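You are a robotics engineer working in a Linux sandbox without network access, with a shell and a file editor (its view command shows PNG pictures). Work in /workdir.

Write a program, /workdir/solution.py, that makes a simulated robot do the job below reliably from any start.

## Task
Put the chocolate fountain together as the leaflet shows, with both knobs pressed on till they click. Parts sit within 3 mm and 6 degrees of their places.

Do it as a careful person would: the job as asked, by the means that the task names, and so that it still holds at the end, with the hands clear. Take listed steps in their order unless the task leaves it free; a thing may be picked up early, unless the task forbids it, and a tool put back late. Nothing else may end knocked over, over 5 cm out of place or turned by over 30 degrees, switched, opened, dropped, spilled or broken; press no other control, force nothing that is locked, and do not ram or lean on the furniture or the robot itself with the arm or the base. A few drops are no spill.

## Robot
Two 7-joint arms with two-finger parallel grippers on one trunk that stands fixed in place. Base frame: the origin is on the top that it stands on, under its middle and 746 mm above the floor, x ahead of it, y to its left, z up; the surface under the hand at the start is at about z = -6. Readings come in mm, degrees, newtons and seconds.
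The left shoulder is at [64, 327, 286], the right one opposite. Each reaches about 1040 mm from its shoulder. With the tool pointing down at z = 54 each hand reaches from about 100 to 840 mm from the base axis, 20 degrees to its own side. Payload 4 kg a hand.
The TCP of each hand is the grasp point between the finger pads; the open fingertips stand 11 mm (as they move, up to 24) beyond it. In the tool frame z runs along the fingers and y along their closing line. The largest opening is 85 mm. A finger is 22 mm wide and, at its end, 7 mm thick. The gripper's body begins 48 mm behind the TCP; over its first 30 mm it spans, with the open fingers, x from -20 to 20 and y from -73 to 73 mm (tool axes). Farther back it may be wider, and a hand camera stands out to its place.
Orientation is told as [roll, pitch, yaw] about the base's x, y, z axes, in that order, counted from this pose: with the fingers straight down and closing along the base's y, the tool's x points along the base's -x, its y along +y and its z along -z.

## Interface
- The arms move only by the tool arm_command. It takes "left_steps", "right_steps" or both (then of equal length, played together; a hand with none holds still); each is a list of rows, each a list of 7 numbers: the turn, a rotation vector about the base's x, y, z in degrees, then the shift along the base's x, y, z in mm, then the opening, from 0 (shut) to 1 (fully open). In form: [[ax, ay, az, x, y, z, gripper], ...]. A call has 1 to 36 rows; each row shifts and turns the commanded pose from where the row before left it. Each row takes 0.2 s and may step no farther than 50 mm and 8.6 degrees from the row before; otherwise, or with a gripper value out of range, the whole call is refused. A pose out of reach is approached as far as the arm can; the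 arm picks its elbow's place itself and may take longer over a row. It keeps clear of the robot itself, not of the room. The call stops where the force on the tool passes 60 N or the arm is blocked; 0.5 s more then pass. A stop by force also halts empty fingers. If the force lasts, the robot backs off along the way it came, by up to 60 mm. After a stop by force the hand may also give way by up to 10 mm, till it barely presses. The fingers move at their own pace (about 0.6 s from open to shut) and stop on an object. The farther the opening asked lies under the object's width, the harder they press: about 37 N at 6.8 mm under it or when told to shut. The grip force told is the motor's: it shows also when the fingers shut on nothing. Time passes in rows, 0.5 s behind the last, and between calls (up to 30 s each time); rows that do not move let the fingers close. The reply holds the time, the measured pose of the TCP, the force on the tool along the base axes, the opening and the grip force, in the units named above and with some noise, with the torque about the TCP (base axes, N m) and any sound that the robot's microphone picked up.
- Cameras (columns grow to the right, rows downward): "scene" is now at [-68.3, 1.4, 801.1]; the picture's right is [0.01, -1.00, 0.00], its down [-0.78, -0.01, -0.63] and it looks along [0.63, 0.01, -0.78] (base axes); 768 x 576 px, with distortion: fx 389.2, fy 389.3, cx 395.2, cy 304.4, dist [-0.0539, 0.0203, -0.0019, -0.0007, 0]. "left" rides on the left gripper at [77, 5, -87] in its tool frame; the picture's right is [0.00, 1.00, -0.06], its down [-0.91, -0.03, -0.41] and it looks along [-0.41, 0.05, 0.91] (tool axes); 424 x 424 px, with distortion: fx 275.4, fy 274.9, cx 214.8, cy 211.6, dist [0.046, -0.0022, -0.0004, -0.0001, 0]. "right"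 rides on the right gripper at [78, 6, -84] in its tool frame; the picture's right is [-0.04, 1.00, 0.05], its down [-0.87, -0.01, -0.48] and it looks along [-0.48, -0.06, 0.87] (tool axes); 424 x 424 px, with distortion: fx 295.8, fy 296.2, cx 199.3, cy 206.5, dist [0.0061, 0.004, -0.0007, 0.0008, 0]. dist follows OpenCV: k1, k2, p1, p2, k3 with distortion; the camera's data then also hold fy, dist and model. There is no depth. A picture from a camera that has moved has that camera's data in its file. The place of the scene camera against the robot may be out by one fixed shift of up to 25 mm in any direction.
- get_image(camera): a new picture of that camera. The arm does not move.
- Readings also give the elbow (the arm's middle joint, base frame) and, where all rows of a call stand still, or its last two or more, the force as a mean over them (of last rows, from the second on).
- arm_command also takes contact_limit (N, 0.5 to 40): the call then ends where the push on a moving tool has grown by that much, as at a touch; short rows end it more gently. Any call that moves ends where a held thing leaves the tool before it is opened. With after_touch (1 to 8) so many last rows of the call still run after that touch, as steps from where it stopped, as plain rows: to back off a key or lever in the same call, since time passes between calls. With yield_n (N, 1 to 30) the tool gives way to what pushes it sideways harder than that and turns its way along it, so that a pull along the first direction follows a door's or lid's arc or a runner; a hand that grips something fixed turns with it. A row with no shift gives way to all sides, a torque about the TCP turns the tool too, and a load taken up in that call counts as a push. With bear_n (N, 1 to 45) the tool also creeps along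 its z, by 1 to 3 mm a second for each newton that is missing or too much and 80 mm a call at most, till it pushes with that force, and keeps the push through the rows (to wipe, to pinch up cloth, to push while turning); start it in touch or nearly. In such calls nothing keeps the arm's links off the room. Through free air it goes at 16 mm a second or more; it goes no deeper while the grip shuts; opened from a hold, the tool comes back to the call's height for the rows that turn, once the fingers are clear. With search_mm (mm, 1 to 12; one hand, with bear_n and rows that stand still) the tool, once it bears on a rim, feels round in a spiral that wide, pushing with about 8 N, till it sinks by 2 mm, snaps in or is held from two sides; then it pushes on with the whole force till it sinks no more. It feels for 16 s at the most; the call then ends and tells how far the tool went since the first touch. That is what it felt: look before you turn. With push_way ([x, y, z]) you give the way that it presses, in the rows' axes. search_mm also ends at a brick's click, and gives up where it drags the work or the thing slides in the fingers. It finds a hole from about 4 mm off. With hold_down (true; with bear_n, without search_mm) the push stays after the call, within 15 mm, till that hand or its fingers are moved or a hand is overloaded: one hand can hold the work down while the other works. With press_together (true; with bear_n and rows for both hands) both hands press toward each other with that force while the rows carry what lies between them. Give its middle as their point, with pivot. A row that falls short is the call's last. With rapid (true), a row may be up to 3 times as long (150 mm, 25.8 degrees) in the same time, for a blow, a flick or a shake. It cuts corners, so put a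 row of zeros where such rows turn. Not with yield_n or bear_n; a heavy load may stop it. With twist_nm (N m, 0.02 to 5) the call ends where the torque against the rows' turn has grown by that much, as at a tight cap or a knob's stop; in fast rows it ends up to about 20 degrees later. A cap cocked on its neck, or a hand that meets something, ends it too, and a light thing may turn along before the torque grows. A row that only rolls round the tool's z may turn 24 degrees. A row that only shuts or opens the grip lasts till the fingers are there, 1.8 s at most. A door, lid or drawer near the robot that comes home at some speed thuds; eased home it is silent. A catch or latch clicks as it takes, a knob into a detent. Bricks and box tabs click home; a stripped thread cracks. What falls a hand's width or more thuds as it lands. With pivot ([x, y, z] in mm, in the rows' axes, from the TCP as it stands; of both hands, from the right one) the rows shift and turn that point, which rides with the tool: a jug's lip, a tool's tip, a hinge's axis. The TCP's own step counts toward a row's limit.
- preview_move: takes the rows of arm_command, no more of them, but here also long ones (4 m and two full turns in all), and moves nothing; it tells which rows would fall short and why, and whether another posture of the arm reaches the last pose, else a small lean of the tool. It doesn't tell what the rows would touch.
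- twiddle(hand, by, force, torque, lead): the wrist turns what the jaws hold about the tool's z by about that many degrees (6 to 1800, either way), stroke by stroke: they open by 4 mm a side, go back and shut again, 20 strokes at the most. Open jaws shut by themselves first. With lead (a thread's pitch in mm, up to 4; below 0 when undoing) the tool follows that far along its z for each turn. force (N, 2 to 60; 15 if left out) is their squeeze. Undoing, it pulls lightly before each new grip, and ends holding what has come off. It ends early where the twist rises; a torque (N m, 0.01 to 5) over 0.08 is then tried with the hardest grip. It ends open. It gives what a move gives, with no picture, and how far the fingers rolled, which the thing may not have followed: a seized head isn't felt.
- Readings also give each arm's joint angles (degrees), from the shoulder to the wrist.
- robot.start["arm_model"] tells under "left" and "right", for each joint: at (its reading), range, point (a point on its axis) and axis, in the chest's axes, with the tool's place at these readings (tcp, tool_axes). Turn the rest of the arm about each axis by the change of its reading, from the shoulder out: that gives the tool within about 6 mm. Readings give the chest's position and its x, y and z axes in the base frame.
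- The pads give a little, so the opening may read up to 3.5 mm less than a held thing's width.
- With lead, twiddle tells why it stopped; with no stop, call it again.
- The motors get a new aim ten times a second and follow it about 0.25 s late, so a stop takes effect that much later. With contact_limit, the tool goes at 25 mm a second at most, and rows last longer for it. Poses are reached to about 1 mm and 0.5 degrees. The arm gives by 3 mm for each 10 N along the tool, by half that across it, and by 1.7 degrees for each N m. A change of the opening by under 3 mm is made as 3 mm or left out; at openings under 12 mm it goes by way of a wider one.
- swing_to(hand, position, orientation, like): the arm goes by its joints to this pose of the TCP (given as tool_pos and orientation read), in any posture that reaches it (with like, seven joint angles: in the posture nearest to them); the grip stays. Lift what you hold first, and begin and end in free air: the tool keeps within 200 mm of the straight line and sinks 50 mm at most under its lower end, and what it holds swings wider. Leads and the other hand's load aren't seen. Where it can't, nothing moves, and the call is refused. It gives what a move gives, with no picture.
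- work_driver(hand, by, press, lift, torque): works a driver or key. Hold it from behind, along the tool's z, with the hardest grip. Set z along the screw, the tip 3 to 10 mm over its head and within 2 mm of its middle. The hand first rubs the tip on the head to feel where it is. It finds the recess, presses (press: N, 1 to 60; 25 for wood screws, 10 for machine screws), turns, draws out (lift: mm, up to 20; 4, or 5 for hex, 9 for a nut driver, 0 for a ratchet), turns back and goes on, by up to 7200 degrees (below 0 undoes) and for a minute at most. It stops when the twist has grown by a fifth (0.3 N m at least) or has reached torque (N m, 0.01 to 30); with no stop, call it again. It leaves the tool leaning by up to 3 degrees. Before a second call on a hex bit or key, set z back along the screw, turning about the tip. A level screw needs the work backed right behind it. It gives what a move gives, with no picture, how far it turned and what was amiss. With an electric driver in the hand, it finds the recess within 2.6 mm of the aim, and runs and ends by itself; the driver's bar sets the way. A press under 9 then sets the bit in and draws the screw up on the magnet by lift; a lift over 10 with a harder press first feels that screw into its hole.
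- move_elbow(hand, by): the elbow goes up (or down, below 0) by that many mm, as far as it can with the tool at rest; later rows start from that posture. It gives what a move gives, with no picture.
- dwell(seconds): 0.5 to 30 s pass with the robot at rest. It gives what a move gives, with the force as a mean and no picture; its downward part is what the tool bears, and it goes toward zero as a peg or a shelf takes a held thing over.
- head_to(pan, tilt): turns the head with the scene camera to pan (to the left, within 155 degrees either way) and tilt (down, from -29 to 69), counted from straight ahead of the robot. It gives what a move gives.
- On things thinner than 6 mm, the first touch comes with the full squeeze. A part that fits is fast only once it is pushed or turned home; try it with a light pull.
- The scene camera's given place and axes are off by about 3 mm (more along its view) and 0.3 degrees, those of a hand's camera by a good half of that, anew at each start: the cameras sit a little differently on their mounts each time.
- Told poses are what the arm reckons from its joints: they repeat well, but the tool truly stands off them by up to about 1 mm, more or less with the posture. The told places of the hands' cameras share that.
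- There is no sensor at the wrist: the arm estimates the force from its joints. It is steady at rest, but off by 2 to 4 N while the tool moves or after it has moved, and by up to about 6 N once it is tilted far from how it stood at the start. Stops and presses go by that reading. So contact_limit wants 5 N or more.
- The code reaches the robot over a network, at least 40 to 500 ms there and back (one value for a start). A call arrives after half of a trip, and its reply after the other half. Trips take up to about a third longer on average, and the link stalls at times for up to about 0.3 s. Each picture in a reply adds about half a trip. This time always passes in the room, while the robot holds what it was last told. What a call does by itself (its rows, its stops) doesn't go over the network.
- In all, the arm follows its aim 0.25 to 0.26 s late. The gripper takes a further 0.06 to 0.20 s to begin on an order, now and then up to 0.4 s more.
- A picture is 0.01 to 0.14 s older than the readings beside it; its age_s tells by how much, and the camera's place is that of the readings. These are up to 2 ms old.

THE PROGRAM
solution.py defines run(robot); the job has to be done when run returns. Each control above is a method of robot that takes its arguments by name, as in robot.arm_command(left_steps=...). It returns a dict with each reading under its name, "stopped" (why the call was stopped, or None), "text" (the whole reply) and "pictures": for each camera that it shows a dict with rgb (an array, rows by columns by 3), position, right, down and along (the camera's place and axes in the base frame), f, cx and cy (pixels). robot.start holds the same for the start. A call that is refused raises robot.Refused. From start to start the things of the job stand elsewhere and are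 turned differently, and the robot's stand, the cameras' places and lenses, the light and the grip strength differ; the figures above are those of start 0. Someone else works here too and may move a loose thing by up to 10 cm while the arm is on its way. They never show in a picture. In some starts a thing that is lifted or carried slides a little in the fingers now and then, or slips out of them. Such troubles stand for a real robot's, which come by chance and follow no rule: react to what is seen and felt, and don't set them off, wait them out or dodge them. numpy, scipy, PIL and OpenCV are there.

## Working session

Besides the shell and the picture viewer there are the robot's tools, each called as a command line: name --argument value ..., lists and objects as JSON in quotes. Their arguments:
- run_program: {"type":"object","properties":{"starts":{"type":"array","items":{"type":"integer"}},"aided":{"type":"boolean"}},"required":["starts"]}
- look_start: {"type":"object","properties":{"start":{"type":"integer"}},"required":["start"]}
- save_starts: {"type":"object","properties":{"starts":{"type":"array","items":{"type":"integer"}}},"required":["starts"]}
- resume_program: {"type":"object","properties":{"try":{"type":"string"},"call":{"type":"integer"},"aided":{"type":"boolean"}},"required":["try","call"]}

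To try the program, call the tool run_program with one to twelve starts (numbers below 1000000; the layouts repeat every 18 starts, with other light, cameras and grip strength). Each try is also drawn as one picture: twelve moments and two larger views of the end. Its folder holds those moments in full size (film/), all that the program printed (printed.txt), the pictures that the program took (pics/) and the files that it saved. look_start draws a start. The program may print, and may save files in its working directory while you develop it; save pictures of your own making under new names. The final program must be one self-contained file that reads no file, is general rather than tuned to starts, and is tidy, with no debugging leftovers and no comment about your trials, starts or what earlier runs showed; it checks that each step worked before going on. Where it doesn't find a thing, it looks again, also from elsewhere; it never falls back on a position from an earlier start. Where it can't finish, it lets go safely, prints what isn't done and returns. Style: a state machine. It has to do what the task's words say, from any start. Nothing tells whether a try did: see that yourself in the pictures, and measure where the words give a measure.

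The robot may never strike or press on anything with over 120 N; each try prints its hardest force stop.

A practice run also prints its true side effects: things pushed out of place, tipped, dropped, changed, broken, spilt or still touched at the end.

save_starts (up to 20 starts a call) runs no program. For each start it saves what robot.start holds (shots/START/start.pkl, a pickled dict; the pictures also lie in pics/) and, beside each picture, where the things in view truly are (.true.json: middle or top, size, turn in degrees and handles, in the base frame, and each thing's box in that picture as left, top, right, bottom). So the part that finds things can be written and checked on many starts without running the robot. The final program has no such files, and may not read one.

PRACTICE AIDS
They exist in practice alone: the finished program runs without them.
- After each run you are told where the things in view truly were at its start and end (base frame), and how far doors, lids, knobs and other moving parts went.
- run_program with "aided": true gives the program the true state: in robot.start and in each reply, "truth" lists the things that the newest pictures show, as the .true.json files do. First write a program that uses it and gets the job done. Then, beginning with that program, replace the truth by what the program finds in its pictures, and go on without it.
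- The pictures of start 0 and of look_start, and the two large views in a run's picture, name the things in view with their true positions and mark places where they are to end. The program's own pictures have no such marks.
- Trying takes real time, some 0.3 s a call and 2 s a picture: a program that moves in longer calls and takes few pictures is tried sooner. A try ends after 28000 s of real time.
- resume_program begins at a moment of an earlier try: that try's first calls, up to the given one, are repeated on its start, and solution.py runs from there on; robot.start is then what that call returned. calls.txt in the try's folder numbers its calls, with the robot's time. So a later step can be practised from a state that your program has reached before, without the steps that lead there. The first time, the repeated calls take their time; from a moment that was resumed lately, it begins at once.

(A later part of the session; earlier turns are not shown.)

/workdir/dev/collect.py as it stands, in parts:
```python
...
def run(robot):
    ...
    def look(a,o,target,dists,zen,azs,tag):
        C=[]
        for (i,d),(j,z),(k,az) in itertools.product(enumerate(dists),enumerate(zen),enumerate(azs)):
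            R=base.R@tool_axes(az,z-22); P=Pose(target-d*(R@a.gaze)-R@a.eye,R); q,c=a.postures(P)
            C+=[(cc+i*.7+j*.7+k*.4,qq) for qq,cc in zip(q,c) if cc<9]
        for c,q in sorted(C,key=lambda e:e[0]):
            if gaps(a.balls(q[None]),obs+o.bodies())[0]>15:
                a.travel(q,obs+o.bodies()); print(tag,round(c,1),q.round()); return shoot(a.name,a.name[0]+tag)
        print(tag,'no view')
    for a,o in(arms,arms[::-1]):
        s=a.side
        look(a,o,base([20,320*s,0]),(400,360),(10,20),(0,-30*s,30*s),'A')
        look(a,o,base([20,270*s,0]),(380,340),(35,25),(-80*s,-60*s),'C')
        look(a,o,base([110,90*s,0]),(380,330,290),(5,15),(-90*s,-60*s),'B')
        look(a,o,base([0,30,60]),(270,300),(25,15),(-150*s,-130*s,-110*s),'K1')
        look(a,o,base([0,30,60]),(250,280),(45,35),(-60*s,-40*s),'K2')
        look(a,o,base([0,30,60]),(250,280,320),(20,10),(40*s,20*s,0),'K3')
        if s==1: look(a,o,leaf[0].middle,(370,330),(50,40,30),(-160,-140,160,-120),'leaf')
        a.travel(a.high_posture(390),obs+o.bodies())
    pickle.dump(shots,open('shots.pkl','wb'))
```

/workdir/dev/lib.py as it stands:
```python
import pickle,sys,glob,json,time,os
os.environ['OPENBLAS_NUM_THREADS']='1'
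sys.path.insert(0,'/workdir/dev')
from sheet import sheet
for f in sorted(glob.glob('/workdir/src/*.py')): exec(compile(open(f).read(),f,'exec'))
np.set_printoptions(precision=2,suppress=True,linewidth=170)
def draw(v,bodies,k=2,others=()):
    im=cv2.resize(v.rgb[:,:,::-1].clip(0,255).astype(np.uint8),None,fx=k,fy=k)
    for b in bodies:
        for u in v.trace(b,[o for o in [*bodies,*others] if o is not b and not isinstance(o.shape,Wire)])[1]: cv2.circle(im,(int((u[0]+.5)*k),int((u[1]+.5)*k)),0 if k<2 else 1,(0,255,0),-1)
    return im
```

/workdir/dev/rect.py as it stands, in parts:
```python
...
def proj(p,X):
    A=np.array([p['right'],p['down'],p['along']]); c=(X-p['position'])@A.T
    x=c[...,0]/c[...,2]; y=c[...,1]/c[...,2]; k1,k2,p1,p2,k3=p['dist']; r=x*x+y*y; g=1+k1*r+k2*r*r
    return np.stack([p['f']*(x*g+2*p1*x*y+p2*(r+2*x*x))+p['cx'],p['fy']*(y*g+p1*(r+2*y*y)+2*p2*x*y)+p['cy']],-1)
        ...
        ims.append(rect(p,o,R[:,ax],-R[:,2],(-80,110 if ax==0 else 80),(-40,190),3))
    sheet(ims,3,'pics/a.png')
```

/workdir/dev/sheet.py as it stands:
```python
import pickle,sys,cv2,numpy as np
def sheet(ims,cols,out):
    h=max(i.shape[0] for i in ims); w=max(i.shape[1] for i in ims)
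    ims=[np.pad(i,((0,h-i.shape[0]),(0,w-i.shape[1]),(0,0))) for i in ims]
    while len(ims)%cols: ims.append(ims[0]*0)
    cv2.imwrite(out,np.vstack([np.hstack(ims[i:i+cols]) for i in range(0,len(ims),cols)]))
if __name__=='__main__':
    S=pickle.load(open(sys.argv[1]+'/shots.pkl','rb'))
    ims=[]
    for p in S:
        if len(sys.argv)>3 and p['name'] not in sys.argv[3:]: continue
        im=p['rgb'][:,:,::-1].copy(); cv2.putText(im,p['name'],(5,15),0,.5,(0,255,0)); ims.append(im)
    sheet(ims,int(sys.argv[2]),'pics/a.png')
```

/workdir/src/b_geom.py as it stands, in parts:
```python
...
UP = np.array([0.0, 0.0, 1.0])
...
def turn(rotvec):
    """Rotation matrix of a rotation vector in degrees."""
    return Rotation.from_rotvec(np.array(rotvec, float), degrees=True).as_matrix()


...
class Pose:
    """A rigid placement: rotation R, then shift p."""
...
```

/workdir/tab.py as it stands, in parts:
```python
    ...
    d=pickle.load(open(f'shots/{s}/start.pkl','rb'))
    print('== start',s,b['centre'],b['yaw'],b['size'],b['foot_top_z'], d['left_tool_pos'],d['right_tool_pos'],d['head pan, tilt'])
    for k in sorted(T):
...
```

```bash
cd /workdir && sed -i "s/(400,360),(10,20),/(400,360),(10,20,30,40),/; s/(380,330,290),(5,15),(-90\*s,-60\*s)/(380,330,290),(5,15,25),(-90*s,-60*s,-30*s)/; s/ print(tag,round(c,1),q.round());//" dev/collect.py && cat src/*.py dev/collect.py > solution.py
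```

```text
(no output)
```

run_program --starts '[1,2,3,4,5,6,7,8]' --aided true

```text
start 1: the program ran to its end; ended at 93 s after 34 calls; force stops 0; side effects: none; picture: runs/008_start1/film.png
truly, at the start (base frame, mm): seal ring middle [600.0, 251.0, 8.0]; auger middle [479.0, 111.0, 82.0], turned 85.0 degrees; tower tube middle [711.0, 34.0, 35.0], turned 64.0 degrees; large fountain tier middle [485.0, -364.0, 23.0], turned -148.0 degrees; tower tube middle [761.0, -106.0, 11.0], turned -90.0 degrees; medium fountain tier middle [663.0, -444.0, 23.0], turned -46.0 degrees; tower tube middle [390.0, 169.0, 11.0], turned -98.0 degrees; small fountain tier middle [701.0, -236.0, 23.0], turned -119.0 degrees; fountain crown middle [488.0, -485.0, 18.0], turned -8.0 degrees; heat knob middle [711.0, 200.0, 14.0], turned -20.0 degrees; motor knob middle [696.0, 256.0, 14.0], turned 87.0 degrees; chocolate fountain base middle [546.0, -107.0, 50.0], turned 87.0 degrees; chocolate fountain leaflet middle [267.0, -161.0, 120.0], turned 89.0 degrees; fountain work board middle [564.0, -134.0, 6.0], turned 87.0 degrees
truly, at the end (base frame, mm): seal ring middle [600.0, 251.0, 8.0]; auger middle [479.0, 111.0, 82.0], turned 85.0 degrees; tower tube middle [711.0, 34.0, 35.0], turned 64.0 degrees; large fountain tier middle [485.0, -364.0, 23.0], turned -148.0 degrees; tower tube middle [761.0, -106.0, 11.0], turned -90.0 degrees; medium fountain tier middle [663.0, -444.0, 23.0], turned -46.0 degrees; tower tube middle [390.0, 169.0, 11.0], turned -98.0 degrees; small fountain tier middle [701.0, -236.0, 23.0], turned -119.0 degrees; fountain crown middle [488.0, -485.0, 18.0], turned -8.0 degrees; heat knob middle [711.0,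 200.0, 14.0], turned -20.0 degrees; motor knob middle [696.0, 256.0, 14.0], turned 87.0 degrees; chocolate fountain leaflet middle [267.0, -161.0, 120.0], turned 89.0 degrees
B no view

start 2: the program ran to its end; ended at 101 s after 36 calls; force stops 0; side effects: none; picture: runs/008_start2/film.png
truly, at the start (base frame, mm): seal ring middle [683.0, 378.0, 9.0]; auger middle [431.0, 199.0, 84.0], turned -170.0 degrees; tower tube middle [690.0, 97.0, 36.0], turned -100.0 degrees; large fountain tier middle [473.0, -247.0, 25.0], turned -52.0 degrees; tower tube middle [428.0, 345.0, 36.0], turned 89.0 degrees; medium fountain tier middle [650.0, -342.0, 25.0], turned -122.0 degrees; tower tube middle [596.0, 250.0, 36.0], turned -177.0 degrees; small fountain tier middle [721.0, -205.0, 20.0], turned -153.0 degrees; fountain crown middle [432.0, -407.0, 19.0], turned 99.0 degrees; heat knob middle [491.0, 316.0, 15.0], turned -28.0 degrees; motor knob middle [612.0, 395.0, 15.0], turned -133.0 degrees; chocolate fountain base middle [529.0, 12.0, 51.0], turned 90.0 degrees; chocolate fountain leaflet middle [257.0, -18.0, 125.0], turned 86.0 degrees; fountain work board middle [549.0, -15.0, 7.0], turned 90.0 degrees
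truly, at the end (base frame, mm): seal ring middle [683.0, 378.0, 9.0]; auger middle [431.0, 199.0, 84.0], turned -170.0 degrees; tower tube middle [690.0, 97.0, 36.0], turned -100.0 degrees; large fountain tier middle [473.0, -247.0, 25.0], turned -52.0 degrees; tower tube middle [428.0, 345.0, 36.0], turned 89.0 degrees; medium fountain tier middle [650.0, -342.0, 25.0], turned -122.0 degrees; tower tube middle [596.0, 250.0, 36.0], turned -177.0 degrees; small fountain tier middle [721.0, -205.0, 20.0], turned -153.0 degrees; fountain crown middle [432.0, -407.0, 19.0], turned 99.0 degrees; heat knob middle [491.0, 316.0, 15.0], turned -28.0 degrees; motor knob middle [612.0, 395.0, 15.0], turned -133.0 degrees

start 3: the program ran to its end; ended at 98 s after 36 calls; force stops 0; side effects: none; picture: runs/008_start3/film.png
truly, at the start (base frame, mm): seal ring middle [494.0, 375.0, 12.0]; auger middle [426.0, 208.0, 84.0], turned 150.0 degrees; tower tube middle [737.0, 340.0, 14.0], turned 78.0 degrees; large fountain tier middle [556.0, -208.0, 26.0], turned -7.0 degrees; tower tube middle [656.0, 110.0, 38.0], turned 95.0 degrees; medium fountain tier middle [568.0, -373.0, 26.0], turned 154.0 degrees; tower tube middle [413.0, 283.0, 38.0], turned 164.0 degrees; small fountain tier middle [665.0, -13.0, 26.0], turned 3.0 degrees; fountain crown middle [385.0, -383.0, 21.0], turned -104.0 degrees; heat knob middle [560.0, 182.0, 17.0], turned -175.0 degrees; motor knob middle [560.0, 382.0, 17.0], turned 31.0 degrees; chocolate fountain leaflet middle [237.0, 29.0, 132.0], turned 95.0 degrees; chocolate fountain base middle [511.0, 19.0, 52.0], turned 88.0 degrees; fountain work board middle [529.0, -8.0, 9.0], turned 88.0 degrees
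truly, at the end (base frame, mm): seal ring middle [494.0, 375.0, 12.0]; auger middle [426.0, 208.0, 84.0], turned 150.0 degrees; tower tube middle [737.0, 340.0, 14.0], turned 78.0 degrees; large fountain tier middle [556.0, -208.0, 26.0], turned -7.0 degrees; tower tube middle [656.0, 110.0, 38.0], turned 95.0 degrees; medium fountain tier middle [568.0, -373.0, 26.0], turned 154.0 degrees; tower tube middle [413.0, 283.0, 38.0], turned 164.0 degrees; small fountain tier middle [665.0, -13.0, 26.0], turned 3.0 degrees; fountain crown middle [385.0, -383.0, 21.0], turned -104.0 degrees; heat knob middle [560.0, 182.0, 17.0], turned -175.0 degrees; motor knob middle [560.0, 382.0, 17.0], turned 31.0 degrees

start 4: the program ran to its end; ended at 96 s after 36 calls; force stops 0; side effects: none; picture: runs/008_start4/film.png
truly, at the start (base frame, mm): seal ring middle [553.0, 387.0, 12.0]; auger middle [523.0, 196.0, 88.0], turned -26.0 degrees; tower tube middle [636.0, 201.0, 40.0], turned 5.0 degrees; large fountain tier middle [528.0, -230.0, 28.0], turned 54.0 degrees; tower tube middle [514.0, 279.0, 40.0], turned 22.0 degrees; medium fountain tier middle [728.0, -197.0, 28.0], turned -106.0 degrees; tower tube middle [746.0, 128.0, 40.0], turned -40.0 degrees; small fountain tier middle [753.0, -49.0, 28.0], turned 63.0 degrees; fountain crown middle [476.0, -352.0, 22.0], turned 45.0 degrees; heat knob middle [740.0, 298.0, 18.0], turned -148.0 degrees; motor knob middle [606.0, 307.0, 18.0], turned 167.0 degrees; chocolate fountain leaflet middle [317.0, -2.0, 121.0], turned 95.0 degrees; chocolate fountain base middle [591.0, 13.0, 55.0], turned 89.0 degrees; fountain work board middle [611.0, -15.0, 10.0], turned 89.0 degrees
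truly, at the end (base frame, mm): seal ring middle [553.0, 387.0, 12.0]; auger middle [523.0, 196.0, 88.0], turned -26.0 degrees; tower tube middle [636.0, 201.0, 40.0], turned 5.0 degrees; large fountain tier middle [528.0, -230.0, 28.0], turned 54.0 degrees; tower tube middle [514.0, 279.0, 40.0], turned 22.0 degrees; medium fountain tier middle [728.0, -197.0, 28.0], turned -106.0 degrees; tower tube middle [746.0, 128.0, 40.0], turned -40.0 degrees; small fountain tier middle [753.0, -49.0, 28.0], turned 63.0 degrees; fountain crown middle [476.0, -352.0, 22.0], turned 45.0 degrees; heat knob middle [740.0, 298.0, 18.0], turned -148.0 degrees; motor knob middle [606.0, 307.0, 18.0], turned 167.0 degrees

start 5: the program ran to its end; ended at 93 s after 36 calls; force stops 0; side effects: none; picture: runs/008_start5/film.png
truly, at the start (base frame, mm): seal ring middle [654.0, 306.0, 7.0]; auger middle [470.0, 243.0, 77.0], turned 115.0 degrees; tower tube middle [748.0, 423.0, 20.0], turned 143.0 degrees; large fountain tier middle [496.0, -326.0, 22.0], turned -44.0 degrees; tower tube middle [387.0, 309.0, 9.0], turned 96.0 degrees; medium fountain tier middle [655.0, -347.0, 22.0], turned 164.0 degrees; tower tube middle [600.0, 340.0, 33.0], turned -162.0 degrees; small fountain tier middle [718.0, -65.0, 22.0], turned 129.0 degrees; fountain crown middle [744.0, -191.0, 10.0], turned 150.0 degrees; heat knob middle [605.0, 278.0, 12.0], turned 175.0 degrees; motor knob middle [640.0, 439.0, -1.0], turned -142.0 degrees; chocolate fountain leaflet middle [315.0, 3.0, 128.0], turned 87.0 degrees; chocolate fountain base middle [569.0, 58.0, 47.0], turned 90.0 degrees; fountain work board middle [587.0, 33.0, 5.0], turned 90.0 degrees
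truly, at the end (base frame, mm): seal ring middle [654.0, 306.0, 7.0]; auger middle [470.0, 243.0, 77.0], turned 115.0 degrees; tower tube middle [748.0, 423.0, 20.0], turned 143.0 degrees; large fountain tier middle [496.0, -326.0, 22.0], turned -44.0 degrees; tower tube middle [387.0, 309.0, 9.0], turned 96.0 degrees; medium fountain tier middle [655.0, -347.0, 22.0], turned 164.0 degrees; tower tube middle [600.0, 340.0, 33.0], turned -162.0 degrees; small fountain tier middle [718.0, -65.0, 22.0], turned 129.0 degrees; fountain crown middle [744.0, -191.0, 10.0], turned 150.0 degrees; heat knob middle [605.0, 278.0, 12.0], turned 175.0 degrees; motor knob middle [640.0, 439.0, -1.0], turned -142.0 degrees

start 6: the program ran to its end; ended at 106 s after 36 calls; force stops 0; side effects: none; picture: runs/008_start6/film.png
truly, at the start (base frame, mm): seal ring middle [692.0, 170.0, 13.0]; auger middle [449.0, 192.0, 84.0], turned -100.0 degrees; tower tube middle [423.0, 256.0, 39.0], turned -82.0 degrees; large fountain tier middle [498.0, -223.0, 28.0], turned -62.0 degrees; tower tube middle [692.0, 58.0, 39.0], turned 156.0 degrees; medium fountain tier middle [673.0, -333.0, 28.0], turned 164.0 degrees; tower tube middle [472.0, 333.0, 39.0], turned -66.0 degrees; small fountain tier middle [697.0, -226.0, 28.0], turned 148.0 degrees; fountain crown middle [503.0, -364.0, 23.0], turned 8.0 degrees; heat knob middle [546.0, 251.0, 18.0], turned 144.0 degrees; motor knob middle [417.0, 361.0, 18.0], turned 87.0 degrees; chocolate fountain base middle [541.0, 15.0, 53.0], turned 91.0 degrees; fountain work board middle [560.0, -10.0, 11.0], turned 91.0 degrees; chocolate fountain leaflet middle [244.0, 38.0, 134.0], turned 84.0 degrees
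truly, at the end (base frame, mm): seal ring middle [692.0, 170.0, 13.0]; auger middle [449.0, 192.0, 84.0], turned -100.0 degrees; tower tube middle [423.0, 256.0, 39.0], turned -82.0 degrees; large fountain tier middle [498.0, -223.0, 28.0], turned -62.0 degrees; tower tube middle [692.0, 58.0, 39.0], turned 156.0 degrees; medium fountain tier middle [673.0, -333.0, 28.0], turned 164.0 degrees; tower tube middle [472.0, 333.0, 39.0], turned -66.0 degrees; small fountain tier middle [697.0, -226.0, 28.0], turned 148.0 degrees; fountain crown middle [503.0, -364.0, 23.0], turned 8.0 degrees; heat knob middle [546.0, 251.0, 18.0], turned 144.0 degrees; motor knob middle [417.0, 361.0, 18.0], turned 87.0 degrees

start 7: the program ran to its end; ended at 98 s after 35 calls; force stops 0; side effects: none; picture: runs/008_start7/film.png
truly, at the start (base frame, mm): seal ring middle [693.0, 352.0, 14.0]; auger middle [487.0, 217.0, 88.0], turned 29.0 degrees; tower tube middle [689.0, 59.0, 41.0], turned 1.0 degrees; large fountain tier middle [455.0, -215.0, 29.0], turned -93.0 degrees; tower tube middle [592.0, 213.0, 41.0], turned -35.0 degrees; medium fountain tier middle [658.0, -324.0, 29.0], turned 1.0 degrees; tower tube middle [536.0, 375.0, 41.0], turned 130.0 degrees; small fountain tier middle [664.0, -149.0, 29.0], turned -169.0 degrees; fountain crown middle [563.0, -355.0, 23.0], turned 5.0 degrees; heat knob middle [592.0, 354.0, 19.0], turned -12.0 degrees; motor knob middle [433.0, 377.0, 19.0], turned -111.0 degrees; chocolate fountain leaflet middle [259.0, 88.0, 134.0], turned 87.0 degrees; chocolate fountain base middle [529.0, 35.0, 55.0], turned 85.0 degrees; fountain work board middle [547.0, 6.0, 11.0], turned 85.0 degrees
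truly, at the end (base frame, mm): seal ring middle [693.0, 352.0, 14.0]; auger middle [487.0, 217.0, 88.0], turned 29.0 degrees; tower tube middle [689.0, 59.0, 41.0], turned 1.0 degrees; large fountain tier middle [455.0, -215.0, 29.0], turned -93.0 degrees; tower tube middle [592.0, 213.0, 41.0], turned -35.0 degrees; medium fountain tier middle [658.0, -324.0, 29.0], turned 1.0 degrees; tower tube middle [536.0, 375.0, 41.0], turned 130.0 degrees; small fountain tier middle [664.0, -149.0, 29.0], turned -169.0 degrees; fountain crown middle [563.0, -355.0, 23.0], turned 5.0 degrees; heat knob middle [592.0, 354.0, 19.0], turned -12.0 degrees; motor knob middle [433.0, 377.0, 19.0], turned -111.0 degrees

start 8: the program ran to its end; ended at 109 s after 37 calls; force stops 0; side effects: none; picture: runs/008_start8/film.png
truly, at the start (base frame, mm): seal ring middle [605.0, 397.0, 16.0]; auger middle [422.0, 257.0, 89.0], turned 70.0 degrees; tower tube middle [515.0, 277.0, 42.0], turned -77.0 degrees; large fountain tier middle [520.0, -178.0, 31.0], turned 105.0 degrees; tower tube middle [546.0, 333.0, 42.0], turned 83.0 degrees; medium fountain tier middle [710.0, -277.0, 31.0], turned 134.0 degrees; tower tube middle [408.0, 322.0, 42.0], turned -30.0 degrees; small fountain tier middle [682.0, -125.0, 31.0], turned 18.0 degrees; fountain crown middle [430.0, -330.0, 26.0], turned -177.0 degrees; heat knob middle [658.0, 100.0, 21.0], turned 99.0 degrees; motor knob middle [412.0, 393.0, 21.0], turned 101.0 degrees; chocolate fountain leaflet middle [254.0, -29.0, 130.0], turned 87.0 degrees; chocolate fountain base middle [531.0, 59.0, 57.0], turned 93.0 degrees; fountain work board middle [552.0, 34.0, 13.0], turned 93.0 degrees
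truly, at the end (base frame, mm): seal ring middle [605.0, 397.0, 16.0]; auger middle [422.0, 257.0, 89.0], turned 70.0 degrees; tower tube middle [515.0, 277.0, 42.0], turned -77.0 degrees; large fountain tier middle [520.0, -178.0, 31.0], turned 105.0 degrees; tower tube middle [546.0, 333.0, 42.0], turned 83.0 degrees; medium fountain tier middle [710.0, -277.0, 31.0], turned 134.0 degrees; tower tube middle [408.0, 322.0, 42.0], turned -30.0 degrees; small fountain tier middle [682.0, -125.0, 31.0], turned 18.0 degrees; fountain crown middle [430.0, -330.0, 26.0], turned -177.0 degrees; motor knob middle [412.0, 393.0, 21.0], turned 101.0 degrees
```

run_program --starts '[9,10,11,12,13,15,16,17]' --aided true

```text
start 9: the program ran to its end; ended at 99 s after 37 calls; force stops 0; side effects: none; picture: runs/009_start9/film.png
truly, at the start (base frame, mm): seal ring middle [634.0, 400.0, 15.0]; auger middle [470.0, 228.0, 89.0], turned 89.0 degrees; tower tube middle [674.0, 280.0, 42.0], turned -82.0 degrees; large fountain tier middle [427.0, -233.0, 30.0], turned 31.0 degrees; tower tube middle [717.0, 391.0, 42.0], turned 92.0 degrees; medium fountain tier middle [597.0, -372.0, 30.0], turned 128.0 degrees; tower tube middle [690.0, 72.0, 42.0], turned 65.0 degrees; small fountain tier middle [660.0, -232.0, 30.0], turned -32.0 degrees; fountain crown middle [557.0, -161.0, 25.0], turned -39.0 degrees; heat knob middle [573.0, 338.0, 20.0], turned 24.0 degrees; motor knob middle [598.0, 296.0, 20.0], turned -48.0 degrees; chocolate fountain leaflet middle [239.0, -35.0, 124.0], turned 87.0 degrees; chocolate fountain base middle [528.0, 41.0, 57.0], turned 83.0 degrees; fountain work board middle [544.0, 12.0, 13.0], turned 83.0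 degrees
truly, at the end (base frame, mm): seal ring middle [634.0, 400.0, 15.0]; auger middle [470.0, 228.0, 89.0], turned 89.0 degrees; tower tube middle [674.0, 280.0, 42.0], turned -82.0 degrees; large fountain tier middle [427.0, -233.0, 30.0], turned 31.0 degrees; tower tube middle [717.0, 391.0, 42.0], turned 92.0 degrees; medium fountain tier middle [597.0, -372.0, 30.0], turned 128.0 degrees; tower tube middle [690.0, 72.0, 42.0], turned 65.0 degrees; small fountain tier middle [660.0, -232.0, 30.0], turned -32.0 degrees; fountain crown middle [557.0, -161.0, 25.0], turned -39.0 degrees; heat knob middle [573.0, 338.0, 20.0], turned 24.0 degrees; motor knob middle [598.0, 296.0, 20.0], turned -48.0 degrees

start 10: the program ran to its end; ended at 96 s after 37 calls; force stops 0; side effects: none; picture: runs/009_start10/film.png
truly, at the start (base frame, mm): seal ring middle [553.0, 242.0, 13.0]; auger middle [445.0, 132.0, 85.0], turned 150.0 degrees; tower tube middle [448.0, 226.0, 39.0], turned 55.0 degrees; large fountain tier middle [472.0, -315.0, 28.0], turned 112.0 degrees; tower tube middle [612.0, 144.0, 39.0], turned -70.0 degrees; medium fountain tier middle [610.0, -486.0, 28.0], turned 54.0 degrees; tower tube middle [669.0, 187.0, 39.0], turned -63.0 degrees; small fountain tier middle [666.0, -305.0, 28.0], turned 152.0 degrees; fountain crown middle [410.0, -473.0, 22.0], turned 28.0 degrees; heat knob middle [697.0, 262.0, 18.0], turned -98.0 degrees; motor knob middle [645.0, 270.0, 18.0], turned -98.0 degrees; chocolate fountain base middle [533.0, -82.0, 53.0], turned 87.0 degrees; chocolate fountain leaflet middle [271.0, -182.0, 126.0], turned 85.0 degrees; fountain work board middle [551.0, -109.0, 10.0], turned 87.0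 degrees
truly, at the end (base frame, mm): seal ring middle [553.0, 242.0, 13.0]; auger middle [445.0, 132.0, 85.0], turned 150.0 degrees; tower tube middle [448.0, 226.0, 39.0], turned 55.0 degrees; large fountain tier middle [472.0, -315.0, 28.0], turned 112.0 degrees; tower tube middle [612.0, 144.0, 39.0], turned -70.0 degrees; medium fountain tier middle [610.0, -486.0, 28.0], turned 54.0 degrees; tower tube middle [669.0, 187.0, 39.0], turned -63.0 degrees; small fountain tier middle [666.0, -305.0, 28.0], turned 152.0 degrees; fountain crown middle [410.0, -473.0, 22.0], turned 28.0 degrees; heat knob middle [697.0, 262.0, 18.0], turned -98.0 degrees; motor knob middle [645.0, 270.0, 18.0], turned -98.0 degrees; chocolate fountain leaflet middle [271.0, -182.0, 126.0], turned 85.0 degrees

start 11: the program ran to its end; ended at 93 s after 34 calls; force stops 0; side effects: none; picture: runs/009_start11/film.png
truly, at the start (base frame, mm): seal ring middle [451.0, 208.0, 11.0]; auger middle [488.0, 126.0, 86.0], turned 6.0 degrees; tower tube middle [723.0, -2.0, 41.0], turned 161.0 degrees; large fountain tier middle [532.0, -303.0, 30.0], turned 174.0 degrees; tower tube middle [622.0, 180.0, 41.0], turned 94.0 degrees; medium fountain tier middle [608.0, -418.0, 30.0], turned 54.0 degrees; tower tube middle [733.0, 271.0, 41.0], turned -31.0 degrees; small fountain tier middle [752.0, -255.0, 25.0], turned 15.0 degrees; fountain crown middle [479.0, -419.0, 24.0], turned -88.0 degrees; heat knob middle [506.0, 305.0, 20.0], turned -88.0 degrees; motor knob middle [715.0, -181.0, 20.0], turned 148.0 degrees; chocolate fountain leaflet middle [305.0, -140.0, 135.0], turned 90.0 degrees; chocolate fountain base middle [575.0, -48.0, 55.0],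 turned 89.0 degrees; fountain work board middle [594.0, -74.0, 12.0], turned 89.0 degrees
truly, at the end (base frame, mm): seal ring middle [451.0, 208.0, 11.0]; auger middle [488.0, 126.0, 86.0], turned 6.0 degrees; tower tube middle [723.0, -2.0, 41.0], turned 161.0 degrees; large fountain tier middle [532.0, -303.0, 30.0], turned 174.0 degrees; tower tube middle [622.0, 180.0, 41.0], turned 94.0 degrees; medium fountain tier middle [608.0, -418.0, 30.0], turned 54.0 degrees; tower tube middle [733.0, 271.0, 41.0], turned -31.0 degrees; small fountain tier middle [752.0, -255.0, 25.0], turned 15.0 degrees; fountain crown middle [479.0, -419.0, 24.0], turned -88.0 degrees; heat knob middle [506.0, 305.0, 20.0], turned -88.0 degrees; motor knob middle [715.0, -181.0, 20.0], turned 148.0 degrees; chocolate fountain leaflet middle [305.0, -140.0, 135.0], turned 90.0 degrees
B no view

start 12: the program ran to its end; ended at 90 s after 33 calls; force stops 0; side effects: none; picture: runs/009_start12/film.png
truly, at the start (base frame, mm): seal ring middle [519.0, 320.0, 12.0]; auger middle [542.0, 190.0, 83.0], turned 50.0 degrees; tower tube middle [836.0, 317.0, 14.0], turned -89.0 degrees; large fountain tier middle [536.0, -228.0, 27.0], turned -6.0 degrees; tower tube middle [661.0, 291.0, 38.0], turned 37.0 degrees; medium fountain tier middle [575.0, -440.0, 27.0], turned 177.0 degrees; tower tube middle [596.0, 202.0, 38.0], turned -105.0 degrees; small fountain tier middle [708.0, -250.0, 27.0], turned -119.0 degrees; fountain crown middle [448.0, -388.0, 21.0], turned 16.0 degrees; heat knob middle [748.0, 267.0, 17.0], turned 94.0 degrees; motor knob middle [744.0, 88.0, 17.0], turned 86.0 degrees; chocolate fountain leaflet middle [313.0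, 58.0, 127.0], turned 99.0 degrees; chocolate fountain base middle [592.0, -26.0, 52.0], turned 85.0 degrees; fountain work board middle [609.0, -54.0, 10.0], turned 85.0 degrees
truly, at the end (base frame, mm): seal ring middle [519.0, 320.0, 12.0]; auger middle [542.0, 190.0, 83.0], turned 50.0 degrees; tower tube middle [836.0, 317.0, 14.0], turned -89.0 degrees; large fountain tier middle [536.0, -228.0, 27.0], turned -6.0 degrees; tower tube middle [661.0, 291.0, 38.0], turned 37.0 degrees; medium fountain tier middle [575.0, -440.0, 27.0], turned 177.0 degrees; tower tube middle [596.0, 202.0, 38.0], turned -105.0 degrees; small fountain tier middle [708.0, -250.0, 27.0], turned -119.0 degrees; fountain crown middle [448.0, -388.0, 21.0], turned 16.0 degrees; heat knob middle [748.0, 267.0, 17.0], turned 94.0 degrees; motor knob middle [744.0, 88.0, 17.0], turned 86.0 degrees
B no view

start 13: the program ran to its end; ended at 91 s after 34 calls; force stops 0; side effects: none; picture: runs/009_start13/film.png
truly, at the start (base frame, mm): seal ring middle [708.0, 244.0, 10.0]; auger middle [492.0, 142.0, 80.0], turned 1.0 degrees; tower tube middle [615.0, 250.0, 35.0], turned -93.0 degrees; large fountain tier middle [552.0, -239.0, 24.0], turned -24.0 degrees; tower tube middle [610.0, 346.0, 35.0], turned -39.0 degrees; medium fountain tier middle [733.0, -351.0, 24.0], turned -176.0 degrees; tower tube middle [673.0, 346.0, 35.0], turned -144.0 degrees; small fountain tier middle [751.0, -224.0, 24.0], turned -161.0 degrees; fountain crown middle [565.0, -377.0, 19.0], turned -112.0 degrees; heat knob middle [541.0, 319.0, 15.0], turned 129.0 degrees; motor knob middle [574.0, 283.0, 15.0], turned -54.0 degrees; chocolate fountain leaflet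 middle [302.0, 10.0, 121.0], turned 97.0 degrees; chocolate fountain base middle [589.0, -20.0, 49.0], turned 93.0 degrees; fountain work board middle [609.0, -44.0, 7.0], turned 93.0 degrees
truly, at the end (base frame, mm): seal ring middle [708.0, 244.0, 10.0]; auger middle [492.0, 142.0, 80.0], turned 1.0 degrees; tower tube middle [615.0, 250.0, 35.0], turned -93.0 degrees; large fountain tier middle [552.0, -239.0, 24.0], turned -24.0 degrees; tower tube middle [610.0, 346.0, 35.0], turned -39.0 degrees; medium fountain tier middle [733.0, -351.0, 24.0], turned -176.0 degrees; tower tube middle [673.0, 346.0, 35.0], turned -144.0 degrees; small fountain tier middle [751.0, -224.0, 24.0], turned -161.0 degrees; fountain crown middle [565.0, -377.0, 19.0], turned -112.0 degrees; heat knob middle [541.0, 319.0, 15.0], turned 129.0 degrees; motor knob middle [574.0, 283.0, 15.0], turned -54.0 degrees
B no view

start 15: the program ran to its end; ended at 100 s after 35 calls; force stops 0; side effects: none; picture: runs/009_start15/film.png
truly, at the start (base frame, mm): seal ring middle [688.0, 214.0, 12.0]; auger middle [505.0, 228.0, 87.0], turned -25.0 degrees; tower tube middle [818.0, 275.0, 15.0], turned 90.0 degrees; large fountain tier middle [520.0, -251.0, 27.0], turned -106.0 degrees; tower tube middle [600.0, 216.0, 39.0], turned 6.0 degrees; medium fountain tier middle [663.0, -403.0, 27.0], turned 31.0 degrees; tower tube middle [612.0, 297.0, 39.0], turned 162.0 degrees; small fountain tier middle [687.0, -277.0, 27.0], turned -138.0 degrees; fountain crown middle [415.0, -282.0, 22.0], turned -127.0 degrees; heat knob middle [497.0, 350.0, 17.0], turned -162.0 degrees; motor knob middle [692.0, -133.0, 17.0], turned 1.0 degrees; chocolate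 fountain leaflet middle [319.0, 9.0, 120.0], turned 84.0 degrees; chocolate fountain base middle [564.0, -10.0, 54.0], turned 83.0 degrees; fountain work board middle [580.0, -40.0, 10.0], turned 83.0 degrees
truly, at the end (base frame, mm): seal ring middle [688.0, 214.0, 12.0]; auger middle [505.0, 228.0, 87.0], turned -25.0 degrees; tower tube middle [818.0, 275.0, 15.0], turned 90.0 degrees; large fountain tier middle [520.0, -251.0, 27.0], turned -106.0 degrees; tower tube middle [600.0, 216.0, 39.0], turned 6.0 degrees; medium fountain tier middle [663.0, -403.0, 27.0], turned 31.0 degrees; tower tube middle [612.0, 297.0, 39.0], turned 162.0 degrees; small fountain tier middle [687.0, -277.0, 27.0], turned -138.0 degrees; fountain crown middle [415.0, -282.0, 22.0], turned -127.0 degrees; heat knob middle [497.0, 350.0, 17.0], turned -162.0 degrees; motor knob middle [692.0, -133.0, 17.0], turned 1.0 degrees

start 16: the program ran to its end; ended at 79 s after 32 calls; force stops 0; side effects: none; picture: runs/009_start16/film.png
truly, at the start (base frame, mm): seal ring middle [677.0, 218.0, 14.0]; auger middle [516.0, 124.0, 85.0], turned -160.0 degrees; tower tube middle [575.0, 264.0, 40.0], turned 45.0 degrees; large fountain tier middle [522.0, -300.0, 29.0], turned 150.0 degrees; tower tube middle [529.0, 177.0, 40.0], turned 73.0 degrees; medium fountain tier middle [603.0, -492.0, 29.0], turned -49.0 degrees; tower tube middle [853.0, 180.0, 17.0], turned -81.0 degrees; small fountain tier middle [754.0, -365.0, 24.0], turned -125.0 degrees; fountain crown middle [631.0, -339.0, 24.0], turned -57.0 degrees; heat knob middle [737.0, -99.0, 19.0], turned 56.0 degrees; motor knob middle [756.0, 314.0, 6.0], turned -101.0 degrees; chocolate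 fountain leaflet middle [330.0, -127.0, 128.0], turned 90.0 degrees; chocolate fountain base middle [600.0, -73.0, 54.0], turned 84.0 degrees; fountain work board middle [616.0, -101.0, 12.0], turned 84.0 degrees
truly, at the end (base frame, mm): seal ring middle [677.0, 218.0, 14.0]; auger middle [516.0, 124.0, 85.0], turned -160.0 degrees; tower tube middle [575.0, 264.0, 40.0], turned 45.0 degrees; large fountain tier middle [522.0, -300.0, 29.0], turned 150.0 degrees; tower tube middle [529.0, 177.0, 40.0], turned 73.0 degrees; medium fountain tier middle [603.0, -492.0, 29.0], turned -49.0 degrees; tower tube middle [853.0, 180.0, 17.0], turned -81.0 degrees; small fountain tier middle [754.0, -365.0, 24.0], turned -125.0 degrees; fountain crown middle [631.0, -339.0, 24.0], turned -57.0 degrees; motor knob middle [756.0, 314.0, 6.0], turned -101.0 degrees; chocolate fountain leaflet middle [330.0, -127.0, 128.0], turned 90.0 degrees
B no view
K3 no view

start 17: the program ran to its end; ended at 103 s after 34 calls; force stops 0; side effects: none; picture: runs/009_start17/film.png
truly, at the start (base frame, mm): seal ring middle [559.0, 146.0, 8.0]; auger middle [520.0, 81.0, 79.0], turned -89.0 degrees; tower tube middle [600.0, 246.0, 34.0], turned 146.0 degrees; large fountain tier middle [543.0, -358.0, 22.0], turned 20.0 degrees; tower tube middle [802.0, 46.0, 10.0], turned -85.0 degrees; medium fountain tier middle [729.0, -420.0, 22.0], turned -156.0 degrees; tower tube middle [522.0, 283.0, 34.0], turned -157.0 degrees; small fountain tier middle [707.0, -285.0, 22.0], turned -39.0 degrees; fountain crown middle [559.0, -529.0, 4.0], turned 8.0 degrees; motor knob middle [608.0, 300.0, 0.0], turned -98.0 degrees; chocolate fountain leaflet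 middle [301.0, -93.0, 117.0], turned 94.0 degrees; chocolate fountain base middle [585.0, -85.0, 48.0], turned 89.0 degrees; fountain work board middle [603.0, -112.0, 6.0], turned 89.0 degrees
truly, at the end (base frame, mm): seal ring middle [559.0, 146.0, 8.0]; auger middle [520.0, 81.0, 79.0], turned -89.0 degrees; tower tube middle [600.0, 246.0, 34.0], turned 146.0 degrees; large fountain tier middle [543.0, -358.0, 22.0], turned 20.0 degrees; tower tube middle [802.0, 46.0, 10.0], turned -85.0 degrees; medium fountain tier middle [729.0, -420.0, 22.0], turned -156.0 degrees; tower tube middle [522.0, 283.0, 34.0], turned -157.0 degrees; small fountain tier middle [707.0, -285.0, 22.0], turned -39.0 degrees; fountain crown middle [559.0, -529.0, 4.0], turned 8.0 degrees; motor knob middle [608.0, 300.0, 0.0], turned -98.0 degrees
B no view
```

```bash
cd /workdir; ls runs; cat > /tmp/t.py <<'E'
exec(open('dev/lib.py').read())
from rect import proj
ims=[]
for s in range(18):
    f=glob.glob(f'runs/00[789]_start{s}/shots.pkl')
    if not f: print('no',s); continue
    S=pickle.load(open(f[0],'rb')); p=[x for x in S if x['name']=='lleaf']
    if not p: print('noleaf',s); continue
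    p=p[0]; l=[t for t in S[0]['truth'] if 'leaflet' in t['name']][0]; k=l['size'][0]/434
    L=Pose([*l['centre'][:2],l['foot_top_z'][0]],turn(UP*(l['yaw']-90)))@Pose([99*k,0,0],turn([0,-30,0]))
    U,V=np.meshgrid(np.arange(-217,217,1.1),np.arange(290,0,-1.1)); m=proj(p,L(np.stack([0*U,U,V],-1)*k)).astype(np.float32)
    im=cv2.remap(p['rgb'][:,:,::-1],m[...,0],m[...,1],cv2.INTER_CUBIC); cv2.putText(im,str(s),(120,250),0,.7,(0,0,255),2); ims.append(im)
sheet(ims,4,'pics/a.png')
E
python3 /tmp/t.py
```

```text
002_start1
004_start0
005_start18
006_start18
007_start0
007_start14
008_start1
008_start2
008_start3
008_start4
008_start5
008_start6
008_start7
008_start8
009_start10
009_start11
009_start12
009_start13
009_start15
009_start16
009_start17
009_start9Traceback (most recent call last):
  File "/tmp/t.py", line 9, in <module>
    p=p[0]; l=[t for t in S[0]['truth'] if 'leaflet' in t['name']][0]; k=l['size'][0]/434
              ~~~~~~~~~~~~~~~~~~~~~~~~~~~~~~~~~~~~~~~~~~~~~~~~~~~~^^^
IndexError: list index out of range
```

View /workdir/pics/a.png

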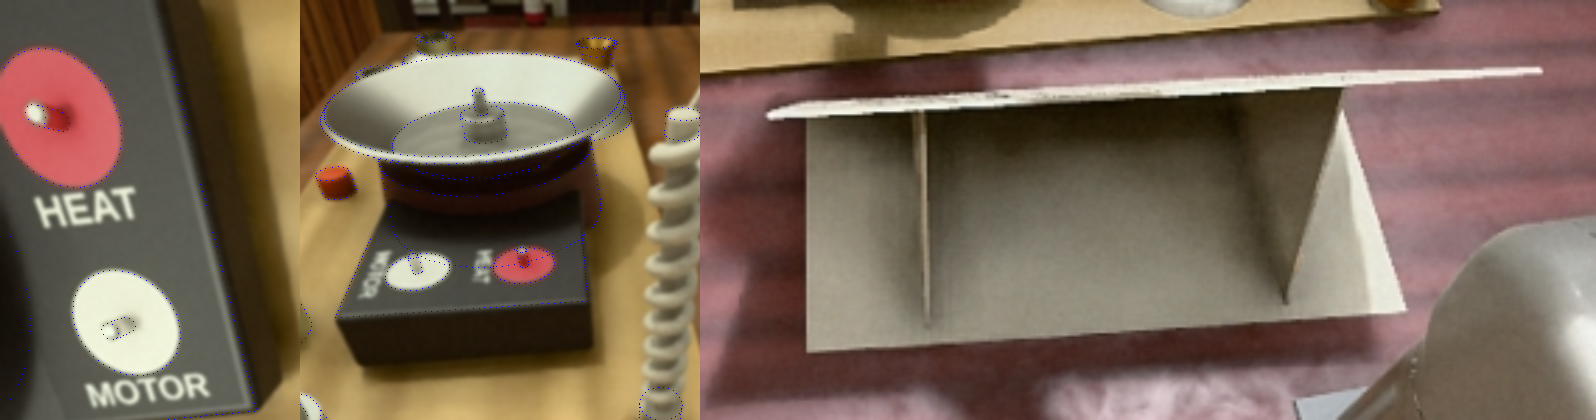

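```bash
cd /workdir; sed -i "s/for t in S\[0\]\['truth'\] if/for t in json.load(open(f'shots\/{s}\/pics\/000_scene.true.json'))['things'] if/" /tmp/t.py; python3 /tmp/t.py
```

```text
(no output)
```

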